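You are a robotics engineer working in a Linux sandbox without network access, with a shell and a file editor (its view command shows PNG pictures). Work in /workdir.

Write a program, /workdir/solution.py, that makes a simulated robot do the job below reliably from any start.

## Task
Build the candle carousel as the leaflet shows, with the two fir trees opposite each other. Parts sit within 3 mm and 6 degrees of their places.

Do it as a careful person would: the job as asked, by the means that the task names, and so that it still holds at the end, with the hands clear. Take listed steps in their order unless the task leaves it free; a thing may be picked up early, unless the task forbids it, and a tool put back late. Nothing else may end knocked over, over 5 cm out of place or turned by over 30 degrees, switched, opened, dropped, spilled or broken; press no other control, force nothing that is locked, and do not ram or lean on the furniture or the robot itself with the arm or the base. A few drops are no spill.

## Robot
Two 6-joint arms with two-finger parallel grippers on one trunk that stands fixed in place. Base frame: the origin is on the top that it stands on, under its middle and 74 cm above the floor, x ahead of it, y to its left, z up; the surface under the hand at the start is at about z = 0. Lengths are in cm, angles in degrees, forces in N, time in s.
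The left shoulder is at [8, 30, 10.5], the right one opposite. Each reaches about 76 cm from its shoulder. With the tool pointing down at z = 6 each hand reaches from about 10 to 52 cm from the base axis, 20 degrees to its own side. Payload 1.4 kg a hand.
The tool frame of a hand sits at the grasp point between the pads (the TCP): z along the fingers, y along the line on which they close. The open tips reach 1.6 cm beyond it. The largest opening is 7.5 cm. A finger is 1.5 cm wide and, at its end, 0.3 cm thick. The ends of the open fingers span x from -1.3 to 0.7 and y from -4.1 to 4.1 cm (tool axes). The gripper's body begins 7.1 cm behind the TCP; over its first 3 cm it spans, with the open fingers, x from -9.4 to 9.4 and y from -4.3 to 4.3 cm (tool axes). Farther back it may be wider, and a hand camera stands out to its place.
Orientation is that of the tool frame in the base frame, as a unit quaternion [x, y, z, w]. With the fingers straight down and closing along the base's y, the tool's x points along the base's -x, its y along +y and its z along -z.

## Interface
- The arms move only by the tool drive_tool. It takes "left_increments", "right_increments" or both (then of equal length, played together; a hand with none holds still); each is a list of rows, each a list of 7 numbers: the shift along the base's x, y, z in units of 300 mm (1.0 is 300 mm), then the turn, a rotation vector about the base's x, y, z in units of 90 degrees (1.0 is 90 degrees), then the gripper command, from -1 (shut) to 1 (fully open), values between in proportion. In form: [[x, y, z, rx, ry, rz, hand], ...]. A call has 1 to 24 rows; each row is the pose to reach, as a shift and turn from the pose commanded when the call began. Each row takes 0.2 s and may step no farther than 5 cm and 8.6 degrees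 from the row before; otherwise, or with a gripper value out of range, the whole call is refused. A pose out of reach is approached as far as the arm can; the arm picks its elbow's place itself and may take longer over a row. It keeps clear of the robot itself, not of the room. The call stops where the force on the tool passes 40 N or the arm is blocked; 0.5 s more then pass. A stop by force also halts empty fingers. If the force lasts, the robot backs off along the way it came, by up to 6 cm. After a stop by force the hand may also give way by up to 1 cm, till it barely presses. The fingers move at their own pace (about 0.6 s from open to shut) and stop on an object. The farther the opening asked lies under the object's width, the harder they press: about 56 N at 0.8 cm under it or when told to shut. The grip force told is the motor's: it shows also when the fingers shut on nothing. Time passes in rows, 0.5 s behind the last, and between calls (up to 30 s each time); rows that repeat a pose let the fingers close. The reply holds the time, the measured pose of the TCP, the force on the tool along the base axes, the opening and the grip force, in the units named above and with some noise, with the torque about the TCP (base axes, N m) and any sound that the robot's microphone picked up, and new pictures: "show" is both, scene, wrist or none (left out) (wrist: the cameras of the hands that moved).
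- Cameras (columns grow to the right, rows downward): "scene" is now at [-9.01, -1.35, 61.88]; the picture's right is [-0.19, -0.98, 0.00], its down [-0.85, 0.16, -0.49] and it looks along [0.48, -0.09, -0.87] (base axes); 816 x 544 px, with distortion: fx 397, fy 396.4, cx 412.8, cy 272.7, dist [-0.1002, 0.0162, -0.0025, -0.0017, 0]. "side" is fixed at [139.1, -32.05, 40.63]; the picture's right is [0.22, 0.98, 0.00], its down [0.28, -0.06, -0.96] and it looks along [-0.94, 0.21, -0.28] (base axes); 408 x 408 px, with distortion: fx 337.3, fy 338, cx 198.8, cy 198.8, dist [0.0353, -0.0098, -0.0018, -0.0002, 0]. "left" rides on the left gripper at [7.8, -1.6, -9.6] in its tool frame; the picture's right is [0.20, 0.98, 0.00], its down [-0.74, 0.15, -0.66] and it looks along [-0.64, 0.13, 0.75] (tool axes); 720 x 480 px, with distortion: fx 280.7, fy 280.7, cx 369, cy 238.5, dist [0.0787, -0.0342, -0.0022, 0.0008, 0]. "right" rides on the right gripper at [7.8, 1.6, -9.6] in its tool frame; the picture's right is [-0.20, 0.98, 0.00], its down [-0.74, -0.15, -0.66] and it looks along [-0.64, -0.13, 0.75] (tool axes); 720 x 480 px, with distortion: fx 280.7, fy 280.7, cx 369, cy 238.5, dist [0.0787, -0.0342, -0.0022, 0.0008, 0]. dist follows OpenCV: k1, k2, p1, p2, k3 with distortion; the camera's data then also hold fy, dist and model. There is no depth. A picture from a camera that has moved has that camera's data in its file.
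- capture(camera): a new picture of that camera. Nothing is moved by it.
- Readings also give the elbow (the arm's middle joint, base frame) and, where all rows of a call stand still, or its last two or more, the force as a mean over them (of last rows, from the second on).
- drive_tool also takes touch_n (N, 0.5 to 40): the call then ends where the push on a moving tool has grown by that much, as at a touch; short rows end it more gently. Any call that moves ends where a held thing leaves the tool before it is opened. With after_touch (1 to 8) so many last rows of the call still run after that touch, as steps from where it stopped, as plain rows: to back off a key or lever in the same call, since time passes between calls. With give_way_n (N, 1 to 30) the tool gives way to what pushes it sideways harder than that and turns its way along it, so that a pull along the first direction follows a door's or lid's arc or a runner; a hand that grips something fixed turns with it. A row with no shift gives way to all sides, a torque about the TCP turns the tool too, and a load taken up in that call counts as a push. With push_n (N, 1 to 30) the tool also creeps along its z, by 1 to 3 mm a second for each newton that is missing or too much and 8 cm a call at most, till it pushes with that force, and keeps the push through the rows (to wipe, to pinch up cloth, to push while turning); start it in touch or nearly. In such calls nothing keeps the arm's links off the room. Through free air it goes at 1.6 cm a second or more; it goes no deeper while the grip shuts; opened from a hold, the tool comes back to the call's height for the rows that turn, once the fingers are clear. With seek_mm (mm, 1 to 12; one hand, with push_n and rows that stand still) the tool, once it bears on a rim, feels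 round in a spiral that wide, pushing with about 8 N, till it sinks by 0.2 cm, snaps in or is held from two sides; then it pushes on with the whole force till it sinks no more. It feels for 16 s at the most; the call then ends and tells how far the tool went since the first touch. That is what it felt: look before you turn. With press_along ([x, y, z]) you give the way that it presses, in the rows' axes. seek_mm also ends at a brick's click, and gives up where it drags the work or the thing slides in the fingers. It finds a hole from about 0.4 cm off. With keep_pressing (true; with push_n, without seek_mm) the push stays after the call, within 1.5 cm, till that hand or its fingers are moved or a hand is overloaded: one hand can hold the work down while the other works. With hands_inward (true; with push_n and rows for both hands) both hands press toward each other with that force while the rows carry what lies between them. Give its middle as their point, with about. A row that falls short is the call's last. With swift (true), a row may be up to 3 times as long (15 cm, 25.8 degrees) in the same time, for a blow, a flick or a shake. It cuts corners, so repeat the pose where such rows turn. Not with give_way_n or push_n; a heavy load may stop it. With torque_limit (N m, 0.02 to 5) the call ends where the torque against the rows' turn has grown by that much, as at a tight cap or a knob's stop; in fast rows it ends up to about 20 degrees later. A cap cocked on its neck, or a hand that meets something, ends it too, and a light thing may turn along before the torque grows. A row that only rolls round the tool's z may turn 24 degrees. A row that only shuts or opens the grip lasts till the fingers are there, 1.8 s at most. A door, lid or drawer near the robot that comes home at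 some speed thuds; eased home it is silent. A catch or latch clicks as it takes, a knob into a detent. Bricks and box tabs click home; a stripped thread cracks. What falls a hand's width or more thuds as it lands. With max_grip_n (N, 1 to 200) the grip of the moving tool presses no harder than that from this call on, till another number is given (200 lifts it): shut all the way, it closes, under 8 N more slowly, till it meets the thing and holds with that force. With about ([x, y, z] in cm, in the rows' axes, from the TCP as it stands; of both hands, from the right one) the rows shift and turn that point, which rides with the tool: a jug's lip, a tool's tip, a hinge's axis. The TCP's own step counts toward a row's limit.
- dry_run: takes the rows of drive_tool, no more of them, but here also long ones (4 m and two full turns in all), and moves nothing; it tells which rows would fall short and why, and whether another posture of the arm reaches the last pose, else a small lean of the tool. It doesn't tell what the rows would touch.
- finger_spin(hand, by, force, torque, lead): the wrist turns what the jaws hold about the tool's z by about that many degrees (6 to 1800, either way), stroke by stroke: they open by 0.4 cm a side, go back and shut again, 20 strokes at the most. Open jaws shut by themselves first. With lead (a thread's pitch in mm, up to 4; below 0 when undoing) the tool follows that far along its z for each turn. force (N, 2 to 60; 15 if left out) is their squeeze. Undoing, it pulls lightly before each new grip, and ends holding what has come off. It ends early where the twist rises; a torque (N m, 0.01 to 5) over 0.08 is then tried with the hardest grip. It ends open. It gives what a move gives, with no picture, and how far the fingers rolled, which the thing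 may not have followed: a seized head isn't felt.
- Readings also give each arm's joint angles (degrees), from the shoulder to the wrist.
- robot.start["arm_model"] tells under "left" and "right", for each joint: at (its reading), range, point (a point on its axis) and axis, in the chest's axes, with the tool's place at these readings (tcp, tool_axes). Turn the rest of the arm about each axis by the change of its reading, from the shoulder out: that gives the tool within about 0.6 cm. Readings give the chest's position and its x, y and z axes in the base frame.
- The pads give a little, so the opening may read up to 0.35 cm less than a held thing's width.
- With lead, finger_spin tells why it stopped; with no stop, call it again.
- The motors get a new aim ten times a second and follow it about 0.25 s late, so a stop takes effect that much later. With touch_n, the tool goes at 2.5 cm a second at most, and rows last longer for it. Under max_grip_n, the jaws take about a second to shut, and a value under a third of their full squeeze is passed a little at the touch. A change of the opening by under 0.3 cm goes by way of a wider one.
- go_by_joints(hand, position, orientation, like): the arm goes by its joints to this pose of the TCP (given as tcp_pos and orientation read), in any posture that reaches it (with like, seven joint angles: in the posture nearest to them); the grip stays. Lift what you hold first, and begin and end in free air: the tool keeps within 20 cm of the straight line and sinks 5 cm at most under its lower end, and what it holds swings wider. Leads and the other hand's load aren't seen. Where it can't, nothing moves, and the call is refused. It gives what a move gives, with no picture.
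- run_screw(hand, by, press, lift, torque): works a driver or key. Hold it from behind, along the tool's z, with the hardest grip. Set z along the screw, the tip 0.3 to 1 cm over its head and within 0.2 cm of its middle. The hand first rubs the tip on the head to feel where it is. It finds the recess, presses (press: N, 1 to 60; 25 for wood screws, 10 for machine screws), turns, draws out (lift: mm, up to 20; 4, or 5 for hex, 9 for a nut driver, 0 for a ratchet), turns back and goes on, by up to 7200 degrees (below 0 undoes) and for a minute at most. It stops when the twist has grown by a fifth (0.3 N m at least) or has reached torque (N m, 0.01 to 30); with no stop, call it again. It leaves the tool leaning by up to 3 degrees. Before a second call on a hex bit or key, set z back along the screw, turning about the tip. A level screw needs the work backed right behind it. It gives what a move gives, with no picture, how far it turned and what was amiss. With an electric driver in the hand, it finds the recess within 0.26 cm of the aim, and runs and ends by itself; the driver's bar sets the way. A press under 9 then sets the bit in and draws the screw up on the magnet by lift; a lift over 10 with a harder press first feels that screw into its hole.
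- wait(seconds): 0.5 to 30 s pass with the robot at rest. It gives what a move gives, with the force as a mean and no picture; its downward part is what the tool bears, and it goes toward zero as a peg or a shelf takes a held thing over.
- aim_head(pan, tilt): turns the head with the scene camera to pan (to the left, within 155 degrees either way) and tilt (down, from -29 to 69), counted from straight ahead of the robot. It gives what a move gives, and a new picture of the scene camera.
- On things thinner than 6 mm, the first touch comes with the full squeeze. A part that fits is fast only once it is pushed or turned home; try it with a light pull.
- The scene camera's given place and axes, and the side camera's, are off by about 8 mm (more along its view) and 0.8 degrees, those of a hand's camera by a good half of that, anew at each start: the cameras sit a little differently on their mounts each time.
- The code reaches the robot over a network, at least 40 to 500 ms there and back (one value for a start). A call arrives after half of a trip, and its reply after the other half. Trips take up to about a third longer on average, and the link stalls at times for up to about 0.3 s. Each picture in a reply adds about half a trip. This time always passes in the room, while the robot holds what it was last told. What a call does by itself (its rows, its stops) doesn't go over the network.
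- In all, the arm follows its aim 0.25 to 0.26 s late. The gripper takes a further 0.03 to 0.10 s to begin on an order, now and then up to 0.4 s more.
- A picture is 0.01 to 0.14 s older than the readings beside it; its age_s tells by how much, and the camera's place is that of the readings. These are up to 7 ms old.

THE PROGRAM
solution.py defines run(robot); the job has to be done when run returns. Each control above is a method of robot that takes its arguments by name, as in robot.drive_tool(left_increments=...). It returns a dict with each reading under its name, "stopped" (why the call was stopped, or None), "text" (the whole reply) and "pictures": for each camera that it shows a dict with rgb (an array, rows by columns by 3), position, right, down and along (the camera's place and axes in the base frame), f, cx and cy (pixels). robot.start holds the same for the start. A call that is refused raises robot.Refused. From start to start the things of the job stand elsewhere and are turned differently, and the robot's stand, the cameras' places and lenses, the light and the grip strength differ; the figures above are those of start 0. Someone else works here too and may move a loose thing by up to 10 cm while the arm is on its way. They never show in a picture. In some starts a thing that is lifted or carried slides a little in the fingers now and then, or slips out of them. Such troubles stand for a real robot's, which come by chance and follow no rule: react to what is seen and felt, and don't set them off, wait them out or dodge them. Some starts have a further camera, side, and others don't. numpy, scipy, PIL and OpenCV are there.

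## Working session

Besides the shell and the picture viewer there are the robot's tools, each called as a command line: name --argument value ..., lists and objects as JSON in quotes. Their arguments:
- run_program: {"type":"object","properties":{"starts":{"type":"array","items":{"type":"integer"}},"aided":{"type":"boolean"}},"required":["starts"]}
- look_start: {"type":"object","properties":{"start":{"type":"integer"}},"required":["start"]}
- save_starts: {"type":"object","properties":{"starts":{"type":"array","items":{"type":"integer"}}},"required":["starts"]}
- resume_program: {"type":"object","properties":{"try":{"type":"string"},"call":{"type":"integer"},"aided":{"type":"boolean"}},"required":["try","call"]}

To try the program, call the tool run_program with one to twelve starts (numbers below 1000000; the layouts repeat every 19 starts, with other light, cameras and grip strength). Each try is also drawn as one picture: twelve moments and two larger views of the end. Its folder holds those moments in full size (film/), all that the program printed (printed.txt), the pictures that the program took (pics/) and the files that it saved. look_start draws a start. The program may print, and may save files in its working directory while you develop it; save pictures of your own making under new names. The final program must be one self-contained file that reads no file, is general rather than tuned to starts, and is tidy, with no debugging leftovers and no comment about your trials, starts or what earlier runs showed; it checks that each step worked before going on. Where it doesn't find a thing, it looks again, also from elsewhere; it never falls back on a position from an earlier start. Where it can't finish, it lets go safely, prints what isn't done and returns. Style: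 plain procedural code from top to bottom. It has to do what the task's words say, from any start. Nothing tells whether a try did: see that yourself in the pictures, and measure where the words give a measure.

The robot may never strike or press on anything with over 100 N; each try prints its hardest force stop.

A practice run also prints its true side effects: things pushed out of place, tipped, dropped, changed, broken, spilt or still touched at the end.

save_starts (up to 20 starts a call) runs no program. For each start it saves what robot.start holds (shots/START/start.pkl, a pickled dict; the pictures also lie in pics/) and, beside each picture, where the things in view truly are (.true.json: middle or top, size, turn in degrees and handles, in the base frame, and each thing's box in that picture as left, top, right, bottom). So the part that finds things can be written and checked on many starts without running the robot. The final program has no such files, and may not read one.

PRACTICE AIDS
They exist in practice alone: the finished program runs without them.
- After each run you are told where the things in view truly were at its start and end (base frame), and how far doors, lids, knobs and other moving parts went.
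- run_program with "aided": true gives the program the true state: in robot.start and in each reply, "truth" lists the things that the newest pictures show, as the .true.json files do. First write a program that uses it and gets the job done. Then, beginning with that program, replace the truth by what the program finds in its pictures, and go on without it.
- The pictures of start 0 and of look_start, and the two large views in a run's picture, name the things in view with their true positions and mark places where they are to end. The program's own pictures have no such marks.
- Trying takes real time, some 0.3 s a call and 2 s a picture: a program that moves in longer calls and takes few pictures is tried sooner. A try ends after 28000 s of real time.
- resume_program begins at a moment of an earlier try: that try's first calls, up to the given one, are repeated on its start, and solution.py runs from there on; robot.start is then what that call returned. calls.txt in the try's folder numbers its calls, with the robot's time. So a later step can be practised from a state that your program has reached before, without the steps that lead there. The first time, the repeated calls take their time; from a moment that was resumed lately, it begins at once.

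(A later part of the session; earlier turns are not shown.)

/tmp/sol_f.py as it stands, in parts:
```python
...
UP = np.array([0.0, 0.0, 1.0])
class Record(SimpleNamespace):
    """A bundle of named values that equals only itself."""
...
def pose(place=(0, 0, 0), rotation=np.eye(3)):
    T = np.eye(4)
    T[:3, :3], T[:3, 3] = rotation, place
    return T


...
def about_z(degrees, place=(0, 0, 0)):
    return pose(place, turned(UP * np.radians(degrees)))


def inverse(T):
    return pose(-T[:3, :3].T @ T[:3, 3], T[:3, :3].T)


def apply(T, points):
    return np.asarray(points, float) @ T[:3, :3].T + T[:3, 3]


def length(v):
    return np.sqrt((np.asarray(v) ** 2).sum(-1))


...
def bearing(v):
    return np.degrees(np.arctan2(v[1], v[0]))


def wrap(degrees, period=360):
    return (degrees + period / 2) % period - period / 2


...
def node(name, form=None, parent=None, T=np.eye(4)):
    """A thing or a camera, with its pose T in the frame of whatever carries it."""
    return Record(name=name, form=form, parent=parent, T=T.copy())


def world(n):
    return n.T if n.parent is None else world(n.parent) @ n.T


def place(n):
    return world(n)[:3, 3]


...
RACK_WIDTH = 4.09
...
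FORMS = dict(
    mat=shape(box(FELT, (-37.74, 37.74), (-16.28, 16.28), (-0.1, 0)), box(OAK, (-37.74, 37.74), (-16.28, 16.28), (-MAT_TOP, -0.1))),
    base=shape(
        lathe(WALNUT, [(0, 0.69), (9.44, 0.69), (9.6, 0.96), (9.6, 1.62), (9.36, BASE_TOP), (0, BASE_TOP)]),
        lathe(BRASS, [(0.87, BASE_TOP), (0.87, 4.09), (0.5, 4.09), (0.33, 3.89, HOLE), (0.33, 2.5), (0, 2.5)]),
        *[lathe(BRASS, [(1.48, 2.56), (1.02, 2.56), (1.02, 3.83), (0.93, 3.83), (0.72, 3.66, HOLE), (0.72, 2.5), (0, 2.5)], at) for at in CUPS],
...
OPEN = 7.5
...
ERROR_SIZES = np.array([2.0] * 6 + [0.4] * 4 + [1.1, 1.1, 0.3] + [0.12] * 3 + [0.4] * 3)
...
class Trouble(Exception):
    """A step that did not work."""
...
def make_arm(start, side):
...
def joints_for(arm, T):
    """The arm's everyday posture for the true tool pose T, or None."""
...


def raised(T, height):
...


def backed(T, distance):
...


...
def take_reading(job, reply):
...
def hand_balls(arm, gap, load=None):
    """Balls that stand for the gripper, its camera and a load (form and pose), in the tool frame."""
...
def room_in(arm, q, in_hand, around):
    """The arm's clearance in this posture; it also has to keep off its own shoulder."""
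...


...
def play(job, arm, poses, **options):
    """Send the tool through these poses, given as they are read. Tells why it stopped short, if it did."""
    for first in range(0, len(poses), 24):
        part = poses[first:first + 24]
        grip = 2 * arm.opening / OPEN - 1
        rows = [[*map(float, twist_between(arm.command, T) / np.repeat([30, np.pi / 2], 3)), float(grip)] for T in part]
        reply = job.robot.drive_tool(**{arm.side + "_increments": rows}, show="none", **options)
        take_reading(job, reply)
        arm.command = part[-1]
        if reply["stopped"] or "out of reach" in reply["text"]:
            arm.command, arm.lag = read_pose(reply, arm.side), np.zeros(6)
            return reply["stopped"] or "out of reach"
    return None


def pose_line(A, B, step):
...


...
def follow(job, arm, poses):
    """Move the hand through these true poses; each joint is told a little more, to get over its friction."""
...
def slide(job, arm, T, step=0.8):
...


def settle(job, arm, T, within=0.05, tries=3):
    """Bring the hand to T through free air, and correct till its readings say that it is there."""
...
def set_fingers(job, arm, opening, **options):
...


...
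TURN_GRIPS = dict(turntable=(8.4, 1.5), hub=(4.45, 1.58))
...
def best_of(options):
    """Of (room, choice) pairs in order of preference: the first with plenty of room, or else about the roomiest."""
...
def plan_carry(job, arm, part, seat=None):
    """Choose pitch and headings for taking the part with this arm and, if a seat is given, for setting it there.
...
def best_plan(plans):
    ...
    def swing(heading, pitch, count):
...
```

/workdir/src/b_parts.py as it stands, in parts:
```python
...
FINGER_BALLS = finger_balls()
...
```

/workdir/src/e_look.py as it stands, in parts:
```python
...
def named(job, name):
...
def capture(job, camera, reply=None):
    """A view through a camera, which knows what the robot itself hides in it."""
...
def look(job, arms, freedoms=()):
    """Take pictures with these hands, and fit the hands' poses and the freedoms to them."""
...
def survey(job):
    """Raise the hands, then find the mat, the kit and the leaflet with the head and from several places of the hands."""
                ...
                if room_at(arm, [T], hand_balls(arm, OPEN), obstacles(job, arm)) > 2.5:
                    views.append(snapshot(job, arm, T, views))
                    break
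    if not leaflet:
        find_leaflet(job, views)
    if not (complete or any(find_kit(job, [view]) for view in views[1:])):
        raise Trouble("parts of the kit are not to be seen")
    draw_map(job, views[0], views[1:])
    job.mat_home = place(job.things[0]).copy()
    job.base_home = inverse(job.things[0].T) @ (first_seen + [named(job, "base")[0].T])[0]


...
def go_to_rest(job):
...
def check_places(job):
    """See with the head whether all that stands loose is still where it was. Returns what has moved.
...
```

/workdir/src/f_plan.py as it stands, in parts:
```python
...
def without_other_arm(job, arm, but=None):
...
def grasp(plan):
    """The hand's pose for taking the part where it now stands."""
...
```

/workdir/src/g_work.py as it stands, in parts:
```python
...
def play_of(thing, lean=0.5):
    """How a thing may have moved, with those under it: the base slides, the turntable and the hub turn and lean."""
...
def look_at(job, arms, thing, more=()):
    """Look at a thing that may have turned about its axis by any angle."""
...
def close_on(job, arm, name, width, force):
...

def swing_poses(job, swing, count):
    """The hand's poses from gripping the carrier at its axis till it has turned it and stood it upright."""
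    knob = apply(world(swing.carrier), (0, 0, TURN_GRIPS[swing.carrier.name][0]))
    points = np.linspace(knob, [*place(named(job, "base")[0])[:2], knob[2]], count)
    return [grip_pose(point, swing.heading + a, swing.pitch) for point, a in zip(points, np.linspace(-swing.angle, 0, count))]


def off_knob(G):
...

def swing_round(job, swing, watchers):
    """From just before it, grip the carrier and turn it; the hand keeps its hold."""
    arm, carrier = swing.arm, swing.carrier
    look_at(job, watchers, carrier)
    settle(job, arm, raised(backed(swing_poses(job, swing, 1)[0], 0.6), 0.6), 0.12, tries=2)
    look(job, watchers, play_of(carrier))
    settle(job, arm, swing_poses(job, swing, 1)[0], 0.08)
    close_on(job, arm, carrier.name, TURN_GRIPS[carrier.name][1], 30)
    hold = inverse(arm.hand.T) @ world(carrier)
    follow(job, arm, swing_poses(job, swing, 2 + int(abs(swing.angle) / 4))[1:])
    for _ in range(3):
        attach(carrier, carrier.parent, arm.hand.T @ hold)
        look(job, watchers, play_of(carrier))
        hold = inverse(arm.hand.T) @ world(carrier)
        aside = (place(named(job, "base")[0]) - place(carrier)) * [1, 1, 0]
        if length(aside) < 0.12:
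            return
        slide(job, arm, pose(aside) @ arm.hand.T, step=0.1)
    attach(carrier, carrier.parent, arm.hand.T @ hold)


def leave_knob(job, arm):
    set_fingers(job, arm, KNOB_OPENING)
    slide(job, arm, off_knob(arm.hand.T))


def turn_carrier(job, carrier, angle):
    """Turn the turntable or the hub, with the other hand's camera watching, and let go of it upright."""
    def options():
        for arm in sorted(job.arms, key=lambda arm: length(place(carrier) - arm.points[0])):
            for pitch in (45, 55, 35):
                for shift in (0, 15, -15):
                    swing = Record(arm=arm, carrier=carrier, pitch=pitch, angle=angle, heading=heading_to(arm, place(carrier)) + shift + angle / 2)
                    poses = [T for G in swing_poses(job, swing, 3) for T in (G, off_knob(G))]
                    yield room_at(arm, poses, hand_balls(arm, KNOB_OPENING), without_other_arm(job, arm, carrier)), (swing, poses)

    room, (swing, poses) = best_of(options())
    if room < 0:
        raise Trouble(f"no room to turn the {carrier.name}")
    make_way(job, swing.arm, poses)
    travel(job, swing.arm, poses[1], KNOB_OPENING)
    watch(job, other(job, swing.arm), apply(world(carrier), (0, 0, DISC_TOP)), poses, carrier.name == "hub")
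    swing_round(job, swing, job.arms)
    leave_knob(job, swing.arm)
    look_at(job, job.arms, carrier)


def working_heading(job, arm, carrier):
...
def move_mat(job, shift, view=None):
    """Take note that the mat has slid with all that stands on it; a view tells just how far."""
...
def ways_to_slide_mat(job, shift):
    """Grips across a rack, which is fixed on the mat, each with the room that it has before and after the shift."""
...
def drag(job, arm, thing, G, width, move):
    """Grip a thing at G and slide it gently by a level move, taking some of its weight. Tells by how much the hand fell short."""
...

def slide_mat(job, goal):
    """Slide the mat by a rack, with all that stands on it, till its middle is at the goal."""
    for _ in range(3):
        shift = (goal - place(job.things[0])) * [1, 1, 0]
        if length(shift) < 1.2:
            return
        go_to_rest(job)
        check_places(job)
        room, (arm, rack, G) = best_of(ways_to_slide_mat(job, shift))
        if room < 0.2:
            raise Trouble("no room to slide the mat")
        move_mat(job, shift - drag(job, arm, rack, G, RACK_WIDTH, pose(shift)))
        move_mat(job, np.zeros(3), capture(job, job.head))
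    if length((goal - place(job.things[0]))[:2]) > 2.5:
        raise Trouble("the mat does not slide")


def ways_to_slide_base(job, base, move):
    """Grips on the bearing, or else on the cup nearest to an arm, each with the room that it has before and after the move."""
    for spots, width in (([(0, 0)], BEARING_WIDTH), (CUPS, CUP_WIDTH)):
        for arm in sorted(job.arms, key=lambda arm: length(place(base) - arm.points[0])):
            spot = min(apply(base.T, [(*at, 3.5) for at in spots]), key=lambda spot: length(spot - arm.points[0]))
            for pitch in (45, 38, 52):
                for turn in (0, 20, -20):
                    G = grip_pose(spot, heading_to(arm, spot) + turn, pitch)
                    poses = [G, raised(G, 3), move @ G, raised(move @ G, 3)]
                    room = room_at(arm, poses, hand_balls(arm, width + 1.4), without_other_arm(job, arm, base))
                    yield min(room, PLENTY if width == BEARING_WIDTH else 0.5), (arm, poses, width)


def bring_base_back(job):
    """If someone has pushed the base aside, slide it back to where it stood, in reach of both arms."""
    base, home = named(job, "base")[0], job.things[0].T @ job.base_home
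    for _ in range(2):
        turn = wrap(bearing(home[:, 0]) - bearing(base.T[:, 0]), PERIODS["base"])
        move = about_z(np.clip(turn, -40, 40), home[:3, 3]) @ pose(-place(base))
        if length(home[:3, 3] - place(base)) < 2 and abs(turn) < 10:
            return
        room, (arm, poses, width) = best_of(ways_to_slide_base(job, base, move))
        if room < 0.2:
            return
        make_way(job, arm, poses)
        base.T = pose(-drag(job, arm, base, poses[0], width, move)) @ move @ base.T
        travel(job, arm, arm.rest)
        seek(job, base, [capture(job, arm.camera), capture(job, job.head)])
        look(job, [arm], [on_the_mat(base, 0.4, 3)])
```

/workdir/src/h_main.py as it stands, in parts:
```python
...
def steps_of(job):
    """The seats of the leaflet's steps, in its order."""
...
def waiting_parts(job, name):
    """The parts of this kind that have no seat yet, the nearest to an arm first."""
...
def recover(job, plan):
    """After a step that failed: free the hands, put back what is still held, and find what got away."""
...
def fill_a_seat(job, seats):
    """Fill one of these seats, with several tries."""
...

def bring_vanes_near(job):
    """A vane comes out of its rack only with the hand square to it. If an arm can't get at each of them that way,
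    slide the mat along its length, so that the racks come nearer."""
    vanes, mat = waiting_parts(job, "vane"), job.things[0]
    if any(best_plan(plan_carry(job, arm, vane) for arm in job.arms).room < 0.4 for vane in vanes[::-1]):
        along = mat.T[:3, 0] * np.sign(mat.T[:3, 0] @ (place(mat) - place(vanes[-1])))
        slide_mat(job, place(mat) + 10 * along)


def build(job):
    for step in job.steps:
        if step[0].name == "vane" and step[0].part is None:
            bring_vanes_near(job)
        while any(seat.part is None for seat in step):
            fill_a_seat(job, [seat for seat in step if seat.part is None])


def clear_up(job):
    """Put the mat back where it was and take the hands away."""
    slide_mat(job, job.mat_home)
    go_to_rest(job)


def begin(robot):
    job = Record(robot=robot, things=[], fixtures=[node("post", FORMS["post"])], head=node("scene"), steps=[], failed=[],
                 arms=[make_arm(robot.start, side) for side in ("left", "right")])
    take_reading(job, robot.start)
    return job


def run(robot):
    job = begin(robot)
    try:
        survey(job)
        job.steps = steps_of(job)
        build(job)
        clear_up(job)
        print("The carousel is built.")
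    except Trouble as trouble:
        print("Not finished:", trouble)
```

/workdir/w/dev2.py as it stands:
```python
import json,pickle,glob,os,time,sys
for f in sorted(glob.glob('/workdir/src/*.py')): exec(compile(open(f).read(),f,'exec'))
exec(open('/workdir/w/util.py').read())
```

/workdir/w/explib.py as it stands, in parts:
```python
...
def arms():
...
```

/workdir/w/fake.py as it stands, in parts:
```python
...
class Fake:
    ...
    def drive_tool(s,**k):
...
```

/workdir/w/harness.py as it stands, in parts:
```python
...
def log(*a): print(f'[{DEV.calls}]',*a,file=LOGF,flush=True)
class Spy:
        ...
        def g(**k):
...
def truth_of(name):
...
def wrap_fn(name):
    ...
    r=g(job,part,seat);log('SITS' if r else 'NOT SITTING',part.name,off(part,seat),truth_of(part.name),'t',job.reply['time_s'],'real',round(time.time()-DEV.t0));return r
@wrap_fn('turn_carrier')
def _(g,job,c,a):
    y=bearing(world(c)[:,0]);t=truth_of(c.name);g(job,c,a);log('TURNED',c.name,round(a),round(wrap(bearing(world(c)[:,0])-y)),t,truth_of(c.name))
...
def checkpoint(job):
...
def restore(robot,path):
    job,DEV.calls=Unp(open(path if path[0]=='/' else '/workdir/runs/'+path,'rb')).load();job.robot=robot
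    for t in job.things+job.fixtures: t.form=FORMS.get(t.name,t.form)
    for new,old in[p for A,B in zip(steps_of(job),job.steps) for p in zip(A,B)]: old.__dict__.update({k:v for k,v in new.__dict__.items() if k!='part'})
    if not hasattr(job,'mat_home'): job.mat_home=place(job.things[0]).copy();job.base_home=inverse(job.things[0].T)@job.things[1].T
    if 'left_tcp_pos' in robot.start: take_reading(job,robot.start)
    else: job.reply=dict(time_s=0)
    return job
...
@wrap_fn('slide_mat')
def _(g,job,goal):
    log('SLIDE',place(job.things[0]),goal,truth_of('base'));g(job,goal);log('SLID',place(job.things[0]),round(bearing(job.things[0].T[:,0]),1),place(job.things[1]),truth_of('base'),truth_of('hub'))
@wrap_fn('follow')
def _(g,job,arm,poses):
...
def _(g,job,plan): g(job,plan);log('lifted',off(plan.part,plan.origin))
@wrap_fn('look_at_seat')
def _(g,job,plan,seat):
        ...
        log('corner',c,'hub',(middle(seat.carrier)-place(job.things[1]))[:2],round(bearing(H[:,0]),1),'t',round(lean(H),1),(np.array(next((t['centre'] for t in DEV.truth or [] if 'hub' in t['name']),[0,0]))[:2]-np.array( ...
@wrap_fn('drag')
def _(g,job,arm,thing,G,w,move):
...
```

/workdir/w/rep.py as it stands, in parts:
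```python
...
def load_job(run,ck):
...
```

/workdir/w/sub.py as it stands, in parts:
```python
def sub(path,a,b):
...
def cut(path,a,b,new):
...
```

```bash
cd /workdir; export OMP_NUM_THREADS=1; cat > w/tab.py <<'E'
exec(open('/workdir/w/rep.py').read())
for run,ck in(('022_start14',184),('021_start3',510),('021_start17',522),('022_start18',0),('022_start5',0)):
  cks=sorted(int(f.split('ck')[-1][:-4]) for f in glob.glob(f'/workdir/runs/{run}/ck*.pkl'));ck=max(c for c in cks if c<=525) if ck!=184 else ck
  job=load_job(run,ck)
  job.failed=[];R=job.arms[1];mat=job.things[0];V=sorted(named(job,'vane'),key=lambda v:length(place(v)-R.points[0]));v=V[-1]
  for t in named(job,'hub')+V[:-1]+named(job,'crossbar'): job.things.remove(t)
  u=mat.T[:3,0]*np.sign(mat.T[1,0]);s=np.cross(UP,u);print(run,place(v).round(1),(R.errors*ERROR_SIZES)[[0,1,2,3,10,11]].round(1))
  for a,b in((7,0),(8,0),(8,1),(8,2),(8,3)):
    move_mat(job,a*u+b*s);row=[]
    for pitch in(44,48,50,52,54):
      for at in(1.6,2.4):
        p=Record(arm=R,part=v,pitch=pitch,at=np.array([at,0,1.95]),turn=0);G=grasp(p);Q=[joints_for(R,T) for T in(G,raised(G,1.9))]
        if any(q is None for q in Q): row.append('    -    ');continue
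        row.append(f"{min(q[2] for q in Q):3.0f}/{room_in(R,Q[0],hand_balls(R,2.4)[2*len(FINGER_BALLS):],without_other_arm(job,R,v)):5.2f}")
    print(a,b,' '.join(row));move_mat(job,-a*u-b*s)
print(Q[0])
E
python3 w/tab.py
```

```text
022_start14 [ 75.9 -22.5   0.7] [ 0.8  0.7 -0.8  4.   0.9  0.2]
7 0     -         -         -      24/ 0.64  27/ 0.21  35/ 0.21  37/-0.28  42/-0.28  44/-0.77  48/-0.77
8 0     -         -      26/ 0.70  35/ 0.70  37/ 0.21  42/ 0.21  44/-0.28  48/-0.28  49/-0.77  53/-0.77
8 1     -      22/ 0.94  37/ 0.70  42/ 0.70  43/ 0.21  48/ 0.21  49/-0.28  53/-0.28  54/-0.77  57/-0.77
8 2  26/ 0.99  35/ 1.17  43/ 0.70  48/ 0.70  49/ 0.21  53/ 0.21  54/-0.28  57/-0.28  58/-0.77  61/-0.77
8 3  36/ 1.20  42/ 1.35  49/ 0.70  53/ 0.70  54/ 0.21  57/ 0.21  58/-0.28  61/-0.28  62/-0.77  65/-0.77
021_start3 [ 75.4 -24.    1.1] [-0.1 -0.3  0.4 -0.3 -0.2 -0.2]
7 0     -         -         -         -         -      28/ 0.63  30/ 0.14  37/ 0.14  39/-0.35  44/-0.35
8 0     -         -         -      27/ 1.12  30/ 0.63  37/ 0.63  39/ 0.14  44/ 0.14  45/-0.35  49/-0.35
8 1     -         -      30/ 1.12  37/ 1.12  39/ 0.63  44/ 0.63  45/ 0.14  49/ 0.14  50/-0.35  54/-0.35
8 2     -      27/ 1.86  38/ 1.12  44/ 1.12  45/ 0.63  49/ 0.63  50/ 0.14  54/ 0.14  55/-0.35  58/-0.35
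8 3  29/ 1.91  36/ 2.09  45/ 1.12  49/ 1.12  50/ 0.63  54/ 0.63  55/ 0.14  58/ 0.14  59/-0.35  62/-0.35
021_start17 [ 76.1 -21.7   1.1] [ 0.3 -0.4  0.2 -2.1 -0.1  0.3]
7 0     -         -         -         -         -         -         -      31/ 0.14  33/-0.36  39/-0.35
8 0     -         -         -         -         -      30/ 0.63  32/ 0.14  39/ 0.14  40/-0.35  45/-0.35
8 1     -         -         -      30/ 1.12  32/ 0.63  39/ 0.63  40/ 0.14  45/ 0.14  46/-0.35  50/-0.35
8 2     -         -      32/ 1.12  38/ 1.12  40/ 0.63  45/ 0.63  46/ 0.14  50/ 0.14  51/-0.35  55/-0.35
8 3     -      29/ 2.09  40/ 1.12  45/ 1.12  46/ 0.63  50/ 0.63  51/ 0.14  54/ 0.14  55/-0.35  59/-0.35
022_start18 [ 76.2 -23.    1.1] [-1.2 -0.6 -3.2  1.3  0.7 -0.8]
7 0     -         -         -         -      19/ 0.63  31/ 0.63  33/ 0.14  39/ 0.14  40/-0.35  45/-0.35
8 0     -         -         -      30/ 1.12  32/ 0.63  39/ 0.63  40/ 0.14  45/ 0.14  46/-0.35  50/-0.35
8 1     -         -      32/ 1.12  38/ 1.12  40/ 0.63  45/ 0.63  46/ 0.14  50/ 0.14  51/-0.35  54/-0.35
8 2     -      29/ 1.17  40/ 1.12  45/ 1.12  46/ 0.63  50/ 0.63  51/ 0.14  54/ 0.14  55/-0.35  58/-0.35
8 3  31/ 1.18  38/ 1.17  46/ 1.12  50/ 1.12  51/ 0.63  54/ 0.63  55/ 0.14  58/ 0.14  59/-0.35  62/-0.35
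022_start5 [ 76.9 -21.6   1.1] [ 0.6  0.3 -0.9  2.6  2.2  1.1]
7 0     -         -         -      27/ 1.12  29/ 0.63  36/ 0.63  38/ 0.14  43/ 0.14  44/-0.35  49/-0.35
8 0     -         -      29/ 1.12  36/ 1.12  38/ 0.63  43/ 0.63  44/ 0.14  49/ 0.14  50/-0.35  53/-0.35
8 1     -      26/ 1.45  38/ 1.12  43/ 1.12  44/ 0.63  48/ 0.63  49/ 0.14  53/ 0.14  54/-0.35  57/-0.35
8 2  28/ 1.48  36/ 1.58  44/ 1.12  48/ 1.12  49/ 0.63  53/ 0.63  54/ 0.14  57/ 0.14  58/-0.35  61/-0.35
8 3  37/ 1.60  42/ 1.69  49/ 1.12  53/ 1.12  54/ 0.63  57/ 0.63  58/ 0.14  61/ 0.14  62/-0.35  65/-0.35
[  0.55  48.92  67.31  17.97  54.42 -24.85]
```

```bash
cd /workdir; export OMP_NUM_THREADS=1; cat > /tmp/e.py <<'E'
exec(open('/workdir/w/sub.py').read())
cut('src/g_work.py','def swing_round','def leave_knob','''def off_centre(job, carrier):
    """The level way from where the turntable or the hub is gripped to the base's axis."""
    return (place(named(job, "base")[0]) - knob_of(carrier)) * [1, 1, 0]


def swing_round(job, swing, watchers):
    """From just before it, grip the carrier, turn it and stand the spindle upright; the hand keeps its hold."""
    arm, carrier, turntable = swing.arm, swing.carrier, named(job, "turntable")[0]
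    settle(job, arm, raised(backed(swing_poses(job, swing, 1)[0], 0.6), 0.6), 0.12, tries=2)
    look(job, watchers, play_of(carrier))
    settle(job, arm, swing_poses(job, swing, 1)[0], 0.08)
    close_on(job, arm, carrier.name, TURN_GRIPS[carrier.name][1], 30)
    follow(job, arm, swing_poses(job, swing, 2 + int(abs(swing.angle) / 4))[1:])
    carrier.T = carrier.T @ about_z(swing.angle)
    for _ in range(3):
        turntable.T = about_z(bearing(turntable.T[:, 0]), turntable.T[:3, 3])
        look(job, watchers, play_of(carrier))
        if length(off_centre(job, carrier)) < 0.13:
            return
        slide(job, arm, pose(off_centre(job, carrier)) @ arm.hand.T, step=0.1)


''')
sub('src/g_work.py','''def swing_poses(job, swing, count):
    """The hand's poses from gripping the carrier at its axis till it has turned it and stood it upright."""
    knob = apply(world(swing.carrier), (0, 0, TURN_GRIPS[swing.carrier.name][0]))
    points = np.linspace(knob, [*place(named(job, "base")[0])[:2], knob[2]], count)
''','''def knob_of(carrier):
    return apply(world(carrier), (0, 0, TURN_GRIPS[carrier.name][0]))


def swing_poses(job, swing, count):
    """The hand's poses from gripping the carrier at its axis till it has turned it and stood it upright."""
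    points = knob_of(swing.carrier) + np.linspace(0, off_centre(job, swing.carrier), count)
''')
sub('src/g_work.py','''    swing_round(job, swing, job.arms)
''','''    look_at(job, job.arms, carrier)
    swing_round(job, swing, job.arms)
''')
cut('src/g_work.py','def slide_mat','def ways_to_slide_base','''def slide_mat(job, thing, goal, within):
    """Slide the mat by a rack, with all that stands on it, till a thing on it is at the goal or the mat goes no farther."""
    for _ in range(3):
        shift = (goal - place(thing)) * [1, 1, 0]
        if length(shift) < within:
            return
        go_to_rest(job)
        check_places(job)
        room, (arm, rack, G) = best_of(ways_to_slide_mat(job, shift))
        if room < 0.2:
            raise Trouble("no room to slide the mat")
        move_mat(job, shift - drag(job, arm, rack, G, RACK_WIDTH, pose(shift)))
        move_mat(job, np.zeros(3), capture(job, job.head))
        if length((goal - place(thing))[:2]) > length(shift) - 0.5:
            return


def bring_in_reach(job, vane):
    """A vane comes out of its rack only with the hand square to it. If no arm can get at it that way,
    slide the mat along its length, and if need be a little sideways, so that the racks come nearer."""
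    home, at = job.mat_home, apply(inverse(job.things[0].T), place(vane))
    toward = np.sign(apply(inverse(home), (0, 0, 0)) - at)
    for aside in (0.5, 1.5, 2.5, 3.5):
        if best_plan(plan_carry(job, arm, vane) for arm in job.arms).room > 0.4:
            return
        slide_mat(job, vane, apply(home, at + toward * [8, aside, 0]), 0.8)


''')
sub('src/e_look.py','job.mat_home = place(job.things[0]).copy()','job.mat_home = job.things[0].T')
sub('src/d_arm.py','''        reply = job.robot.drive_tool(**{arm.side + "_increments": rows}, show="none", **options)
''','''        try:
            reply = job.robot.drive_tool(**{arm.side + "_increments": rows}, show="none", **options)
        except job.robot.Refused as refusal:
            return str(refusal)
''')
sub('src/h_main.py','''            bring_base_back(job)
''','''            bring_base_back(job)
            if seats[0].name == "vane":
                bring_in_reach(job, waiting_parts(job, "vane")[0])
''')
cut('src/h_main.py','def bring_vanes_near',None,'''def build(job):
    """Fill all seats, step by step."""
    for step in job.steps:
        while any(seat.part is None for seat in step):
            fill_a_seat(job, [seat for seat in step if seat.part is None])


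def put_mat_back(job):
    mat = job.things[0]
    slide_mat(job, mat, job.mat_home[:3, 3], 1.5)
    if length(place(mat) - job.mat_home[:3, 3]) > 4:
        raise Trouble("the mat is not back in its place")


def finish(job):
    """Put the mat back, stand the spindle upright once more and take the hands away."""
    for attempt in range(3):
        try:
            put_mat_back(job)
            turn_carrier(job, named(job, "hub")[0], 0)
            go_to_rest(job)
            return
        except Trouble as trouble:
            if attempt == 2:
                raise
            print("Trying again:", trouble)
            recover(job, None)


def set_down(job, arm):
    """Lower what a hand holds till it touches, and open the fingers."""
    if arm.load:
        play(job, arm, pose_line(arm.command, raised(arm.command, -place(arm.load)[2]), 0.5), touch_n=8)
    arm.load = None
    set_fingers(job, arm, min(OPEN, arm.gap + 1.4))
    play(job, arm, pose_line(arm.command, off_knob(arm.command), 0.8))


def give_up(job):
    """Let go of everything, tell what is left undone, and clear up as far as that works."""
    for arm in job.arms:
        if arm.opening == 0:
            set_down(job, arm)
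    print("Not set in:", ", ".join(seat.name for step in job.steps for seat in step if seat.part is None) if job.steps else "all parts")
    try:
        if job.steps:
            put_mat_back(job)
        go_to_rest(job)
    except Trouble as trouble:
        print("Not cleared up:", trouble)


def begin(robot):
    job = Record(robot=robot, things=[], fixtures=[node("post", FORMS["post"])], head=node("scene"), steps=[], failed=[],
                 arms=[make_arm(robot.start, side) for side in ("left", "right")])
    take_reading(job, robot.start)
    return job


def run(robot):
    job = begin(robot)
    try:
        survey(job)
        job.steps = steps_of(job)
        build(job)
        finish(job)
        print("The carousel is built.")
    except Trouble as trouble:
        print("Not finished:", trouble)
        give_up(job)
''')
sub('w/harness.py',"""    if not hasattr(job,'mat_home'): job.mat_home=place(job.things[0]).copy();job.base_home""","""    if hasattr(job,'mat_home') and job.mat_home.shape==(3,): job.mat_home=about_z(bearing(job.things[0].T[:,0])+wrap(135-bearing(job.things[0].T[:,0]),180),job.mat_home)
    if not hasattr(job,'mat_home'): job.mat_home=job.things[0].T;job.base_home""")
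cut('w/harness.py',"def _(g,job,goal):","@wrap_fn('follow')","""def _(g,job,thing,goal,w):
    log('SLIDE',thing.name,place(thing),goal,truth_of('base'));g(job,thing,goal,w);log('SLID',place(thing),place(job.things[0]),round(bearing(job.things[0].T[:,0]),1),place(job.things[1]),truth_of('base'),truth_of('hub'))
def sway():
    T={n:next((np.array(t['centre']) for t in DEV.truth or [] if n in t['name']),np.zeros(3)) for n in('base','hub','crossbar')};return 'true sway hub',(T['hub']-T['base'])[:2].round(1),'bar',(T['crossbar']-T['base'])[:2].round(1)
@wrap_fn('swing_round')
def _(g,job,swing,w):
    a=off_centre(job,swing.carrier);g(job,swing,w);log('SWUNG',swing.carrier.name,swing.arm.side,round(swing.angle),-a[:2],-off_centre(job,swing.carrier)[:2],*sway())
""")
cut('w/harness.py',"@wrap_fn('look_at_seat')","@wrap_fn('drag')","")
sub('w/xf.py',"job.mat_home=place(job.things[0]).copy()","job.mat_home=job.things[0].T")
sub('w/xf.py',"clear_up(job)","finish(job)")
sub('w/xf.py',"@wrap_fn('turn_carrier')\ndef _(g,job,c,a): job.robot._r.width=1.45;g(job,c,a)","""@wrap_fn('close_on')
def _(g,job,arm,n,w,f): job.robot._r.width=w-.1;g(job,arm,n,w,f)
@wrap_fn('feel_in')
def _(g,job,plan,seat): pass
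@wrap_fn('seek')
def _(g,*a): pass""")
E
python3 /tmp/e.py; grep -n "mat.T = \|\.T\[.*\] *[-+]*= " src/*.py; ./mk w/xf.py; cp solution.py /tmp/sol_f.py; SOL=/tmp/sol_f.py python3 w/fake.py 1;  grep -v '] look\|^\[[0-9]*\]  \|press\|check\|CHECK\|shut\|lifted\|SITS' /tmp/fake_start1/log.txt | cut -c1-170 | tail -42
```

```text
src/g_work.py:69:    part.T[1, 3] -= apply(part.T, plan.at)[1]
src/g_work.py:240:            plan.part.T[:3, 3] = seat.T[:3, 3]
src/g_work.py:344:    mat.T = pose(shift) @ mat.T
calls 379 rows 2708 pics 2 cpu 66
[102] WATCH left [-8. 19.  2.]
[108] PLAN candle [29. 24.] left pitch 45 turn 36 at 0.0 put -79 room 1.48 seat [48.6 -9.9]
[116] WATCH right [-12. -17.   5.]
[123] PLAN candle [32.9 20.2] left pitch 45 turn 0 at 0.0 put -30 room 1.53 seat [ 41.  -17.5]
[134] WATCH right [-24.  -9.   9.]
[141] PLAN candle [36.8 16.3] left pitch 35 turn 0 at 0.0 put -55 room 1.6 seat [33.4 -9.9]
[148] WATCH right [-17. -16.   9.]
[155] PLAN candle [40.7 12.4] left pitch 35 turn 0 at 0.0 put -43 room 1.6 seat [41.  -2.3]
[162] WATCH right [-24. -10.   5.]
[169] PLAN pillar [15.6  2.8] right pitch 35 turn 0 at 0.0 put 33 room 1.58 seat [ 45.8 -14.7]
[177] WATCH left [ 2. 32.  2.]
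[184] PLAN pillar [11.3  7.1] left pitch 35 turn 0 at 0.0 put -49 room 1.6 seat [36.2 -5.1]
[193] WATCH right [-16. -13.   5.]
[200] PLAN crossbar [24.4  8.8] left pitch 45 turn 0 at -2.0 put -45 room 0.66 seat [41.  -9.9]
[210] WATCH right [-18. -10.   2.]
[220] PLAN hub [59.  -7.4] left pitch 52 turn -12 at 0.0 put -49 room 1.56 seat [41.  -9.9]
[228] WATCH right [-15. -15.   2.]
[235] PLAN vane [ 55.6 -22.9] right pitch 48 turn 0 at 1.6 put 0 room 0.66 seat [ 40.4 -12. ]
[245] SWUNG hub left -6 [ 0. -0.] [ 0. -0.] true sway hub [0. 0.] bar [0. 0.]
[254] PLAN vane [ 60.5 -27.9] right pitch 50 turn 0 at 1.6 put 0 room 0.68 seat [ 42.4 -11.7]
[264] SWUNG hub left -60 [ 0. -0.] [ 0. -0.] true sway hub [0. 0.] bar [0. 0.]
[273] SLIDE vane [ 65.47 -32.82   1.1 ] [ 59.46 -27.52   1.1 ] 
[275] DRAG rack right [ 60.52 -27.87   0.7 ] 
[279] follow drag [-0. -0. -0. -0.  0. -0.] [-0.4, 0.3, -0.4]
[282] DRAGGED short [ 0.  0. -0.] 
[283] SLID [ 59.46 -27.52   1.1 ] [37.09 -2.45  0.7 ] 135.0 [34.99 -4.6   0.7 ]  
[283] PLAN vane [ 59.5 -27.5] right pitch 48 turn 0 at 1.6 put 0 room 0.66 seat [36.4 -6.4]
[294] SWUNG hub left -55 [ 0. -0.] [ 0. -0.] true sway hub [0. 0.] bar [0. 0.]
[303] PLAN vane [59.8 -7.4] right pitch 48 turn 0 at 1.6 put 0 room 0.66 seat [36.5 -6.2]
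[313] SWUNG hub left -60 [ 0. -0.] [ 0. -0.] true sway hub [0. 0.] bar [0. 0.]
[322] PLAN vane [ 64.7 -12.3] right pitch 48 turn 0 at 1.6 put 0 room 0.66 seat [36.5 -6.2]
[332] SWUNG hub left -60 [ 0. -0.] [ 0. -0.] true sway hub [0. 0.] bar [0. 0.]
[341] PLAN vane [ 69.7 -17.3] right pitch 48 turn 0 at 1.6 put 0 room 0.66 seat [36.5 -6.2]
[351] SWUNG hub left -60 [ 0. -0.] [ 0. -0.] true sway hub [0. 0.] bar [0. 0.]
[361] SLIDE mat [37.09 -2.45  0.7 ] [43.1  -7.75  0.7 ] 
[363] DRAG rack right [ 54.51 -22.57   0.7 ] 
[367] follow drag [-0. -0. -0.  0.  0. -0.] [-0.4, 0.3, -0.4]
[370] DRAGGED short [ 0.  0. -0.] 
[371] SLID [43.1  -7.75  0.7 ] [43.1  -7.75  0.7 ] 135.0 [41.  -9.9  0.7]  
[373] WATCH left [-17.  20.   9.]
[377] SWUNG hub right 0 [ 0. -0.] [ 0. -0.] true sway hub [0. 0.] bar [0. 0.]
[379] TURNED hub 0 0  
```

```bash
cd /workdir; cat > w/x10.py <<'E'
def run_(robot):
    job=restore(robot,'022_start14/ck300.pkl');job.mat_home=about_z(bearing(job.mat_home[:,0]),(42.53,-7.7,.7));build(job);checkpoint(job);finish(job);log('DONE',*sway(),truth_of('hub'),truth_of('vane'))
E
./mk w/x10.py
```

```text
(no output)
```

resume_program --try "022_start14" --call 300 --aided true

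```text
start 14: the program ran to its end; ended at 1388 s after 432 calls; force stops 0; side effects: none; picture: runs/024_start14/film.png
truly, at the start (base frame, cm): carousel base middle [41.0, -9.9, 2.8], turned 135.0 degrees; carousel turntable middle [23.3, -2.8, 9.3], turned 135.0 degrees; wooden fir tree middle [35.4, 7.1, 3.5], turned 135.0 degrees; wooden snowman middle [27.6, 14.8, 3.4], turned 135.0 degrees; wooden fir tree middle [31.5, 11.0, 3.5], turned 135.0 degrees; wooden toadstool middle [23.7, 18.7, 2.8], turned 135.0 degrees; red candle middle [40.7, 12.4, 4.2], turned 135.0 degrees; red candle middle [36.8, 16.3, 4.2], turned 135.0 degrees; red candle middle [32.9, 20.2, 4.2], turned 135.0 degrees; red candle middle [29.0, 24.0, 4.2], turned 135.0 degrees; carousel pillar middle [15.6, 2.8, 7.9], turned 135.0 degrees; carousel pillar middle [11.3, 7.1, 7.9], turned 135.0 degrees; carousel crossbar middle [24.4, 8.8, 1.3], turned 135.0 degrees; carousel hub middle [59.0, -7.4, 3.2], turned 135.0 degrees; carousel vane middle [72.5, -25.8, 2.5], turned -135.0 degrees; carousel vane middle [67.5, -20.9, 2.5], turned -135.0 degrees
truly, at the end (base frame, cm): carousel base middle [34.6, -3.8, 2.8], turned 131.0 degrees; carousel turntable middle [34.5, -3.7, 11.7], turned -44.0 degrees; wooden fir tree middle [30.1, 13.4, 3.5], turned 131.0 degrees; wooden snowman middle [22.9, 21.5, 3.4], turned 131.0 degrees; wooden fir tree middle [26.5, 17.4, 3.5], turned 131.0 degrees; wooden toadstool middle [19.3, 25.7, 2.8], turned 131.0 degrees; red candle middle [35.8, 18.5, 4.2], turned 131.0 degrees; red candle middle [32.2, 22.6, 4.2], turned 131.0 degrees; red candle middle [28.6, 26.8, 4.2], turned 130.0 degrees; red candle middle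 [25.0, 30.9, 4.2], turned 129.0 degrees; carousel pillar middle [39.0, -8.9, 10.3], turned 90.0 degrees; carousel pillar middle [30.1, 1.4, 10.3], turned 159.0 degrees; carousel crossbar middle [34.5, -3.7, 16.6], turned 131.0 degrees; carousel hub middle [34.4, -3.6, 21.1], turned -44.0 degrees; carousel vane middle [64.6, -21.7, 2.4], turned -143.0 degrees; carousel vane middle [32.7, -10.1, 21.6], turned -104.0 degrees
Trying again: no room to carry the vane
Trying again: no room to carry the vane
Trying again: no room to carry the vane
Trying again: no room to carry the vane
Trying again: no room to carry the vane
Trying again: no room to carry the vane
CRASH Trouble('no vane could be set in')
```

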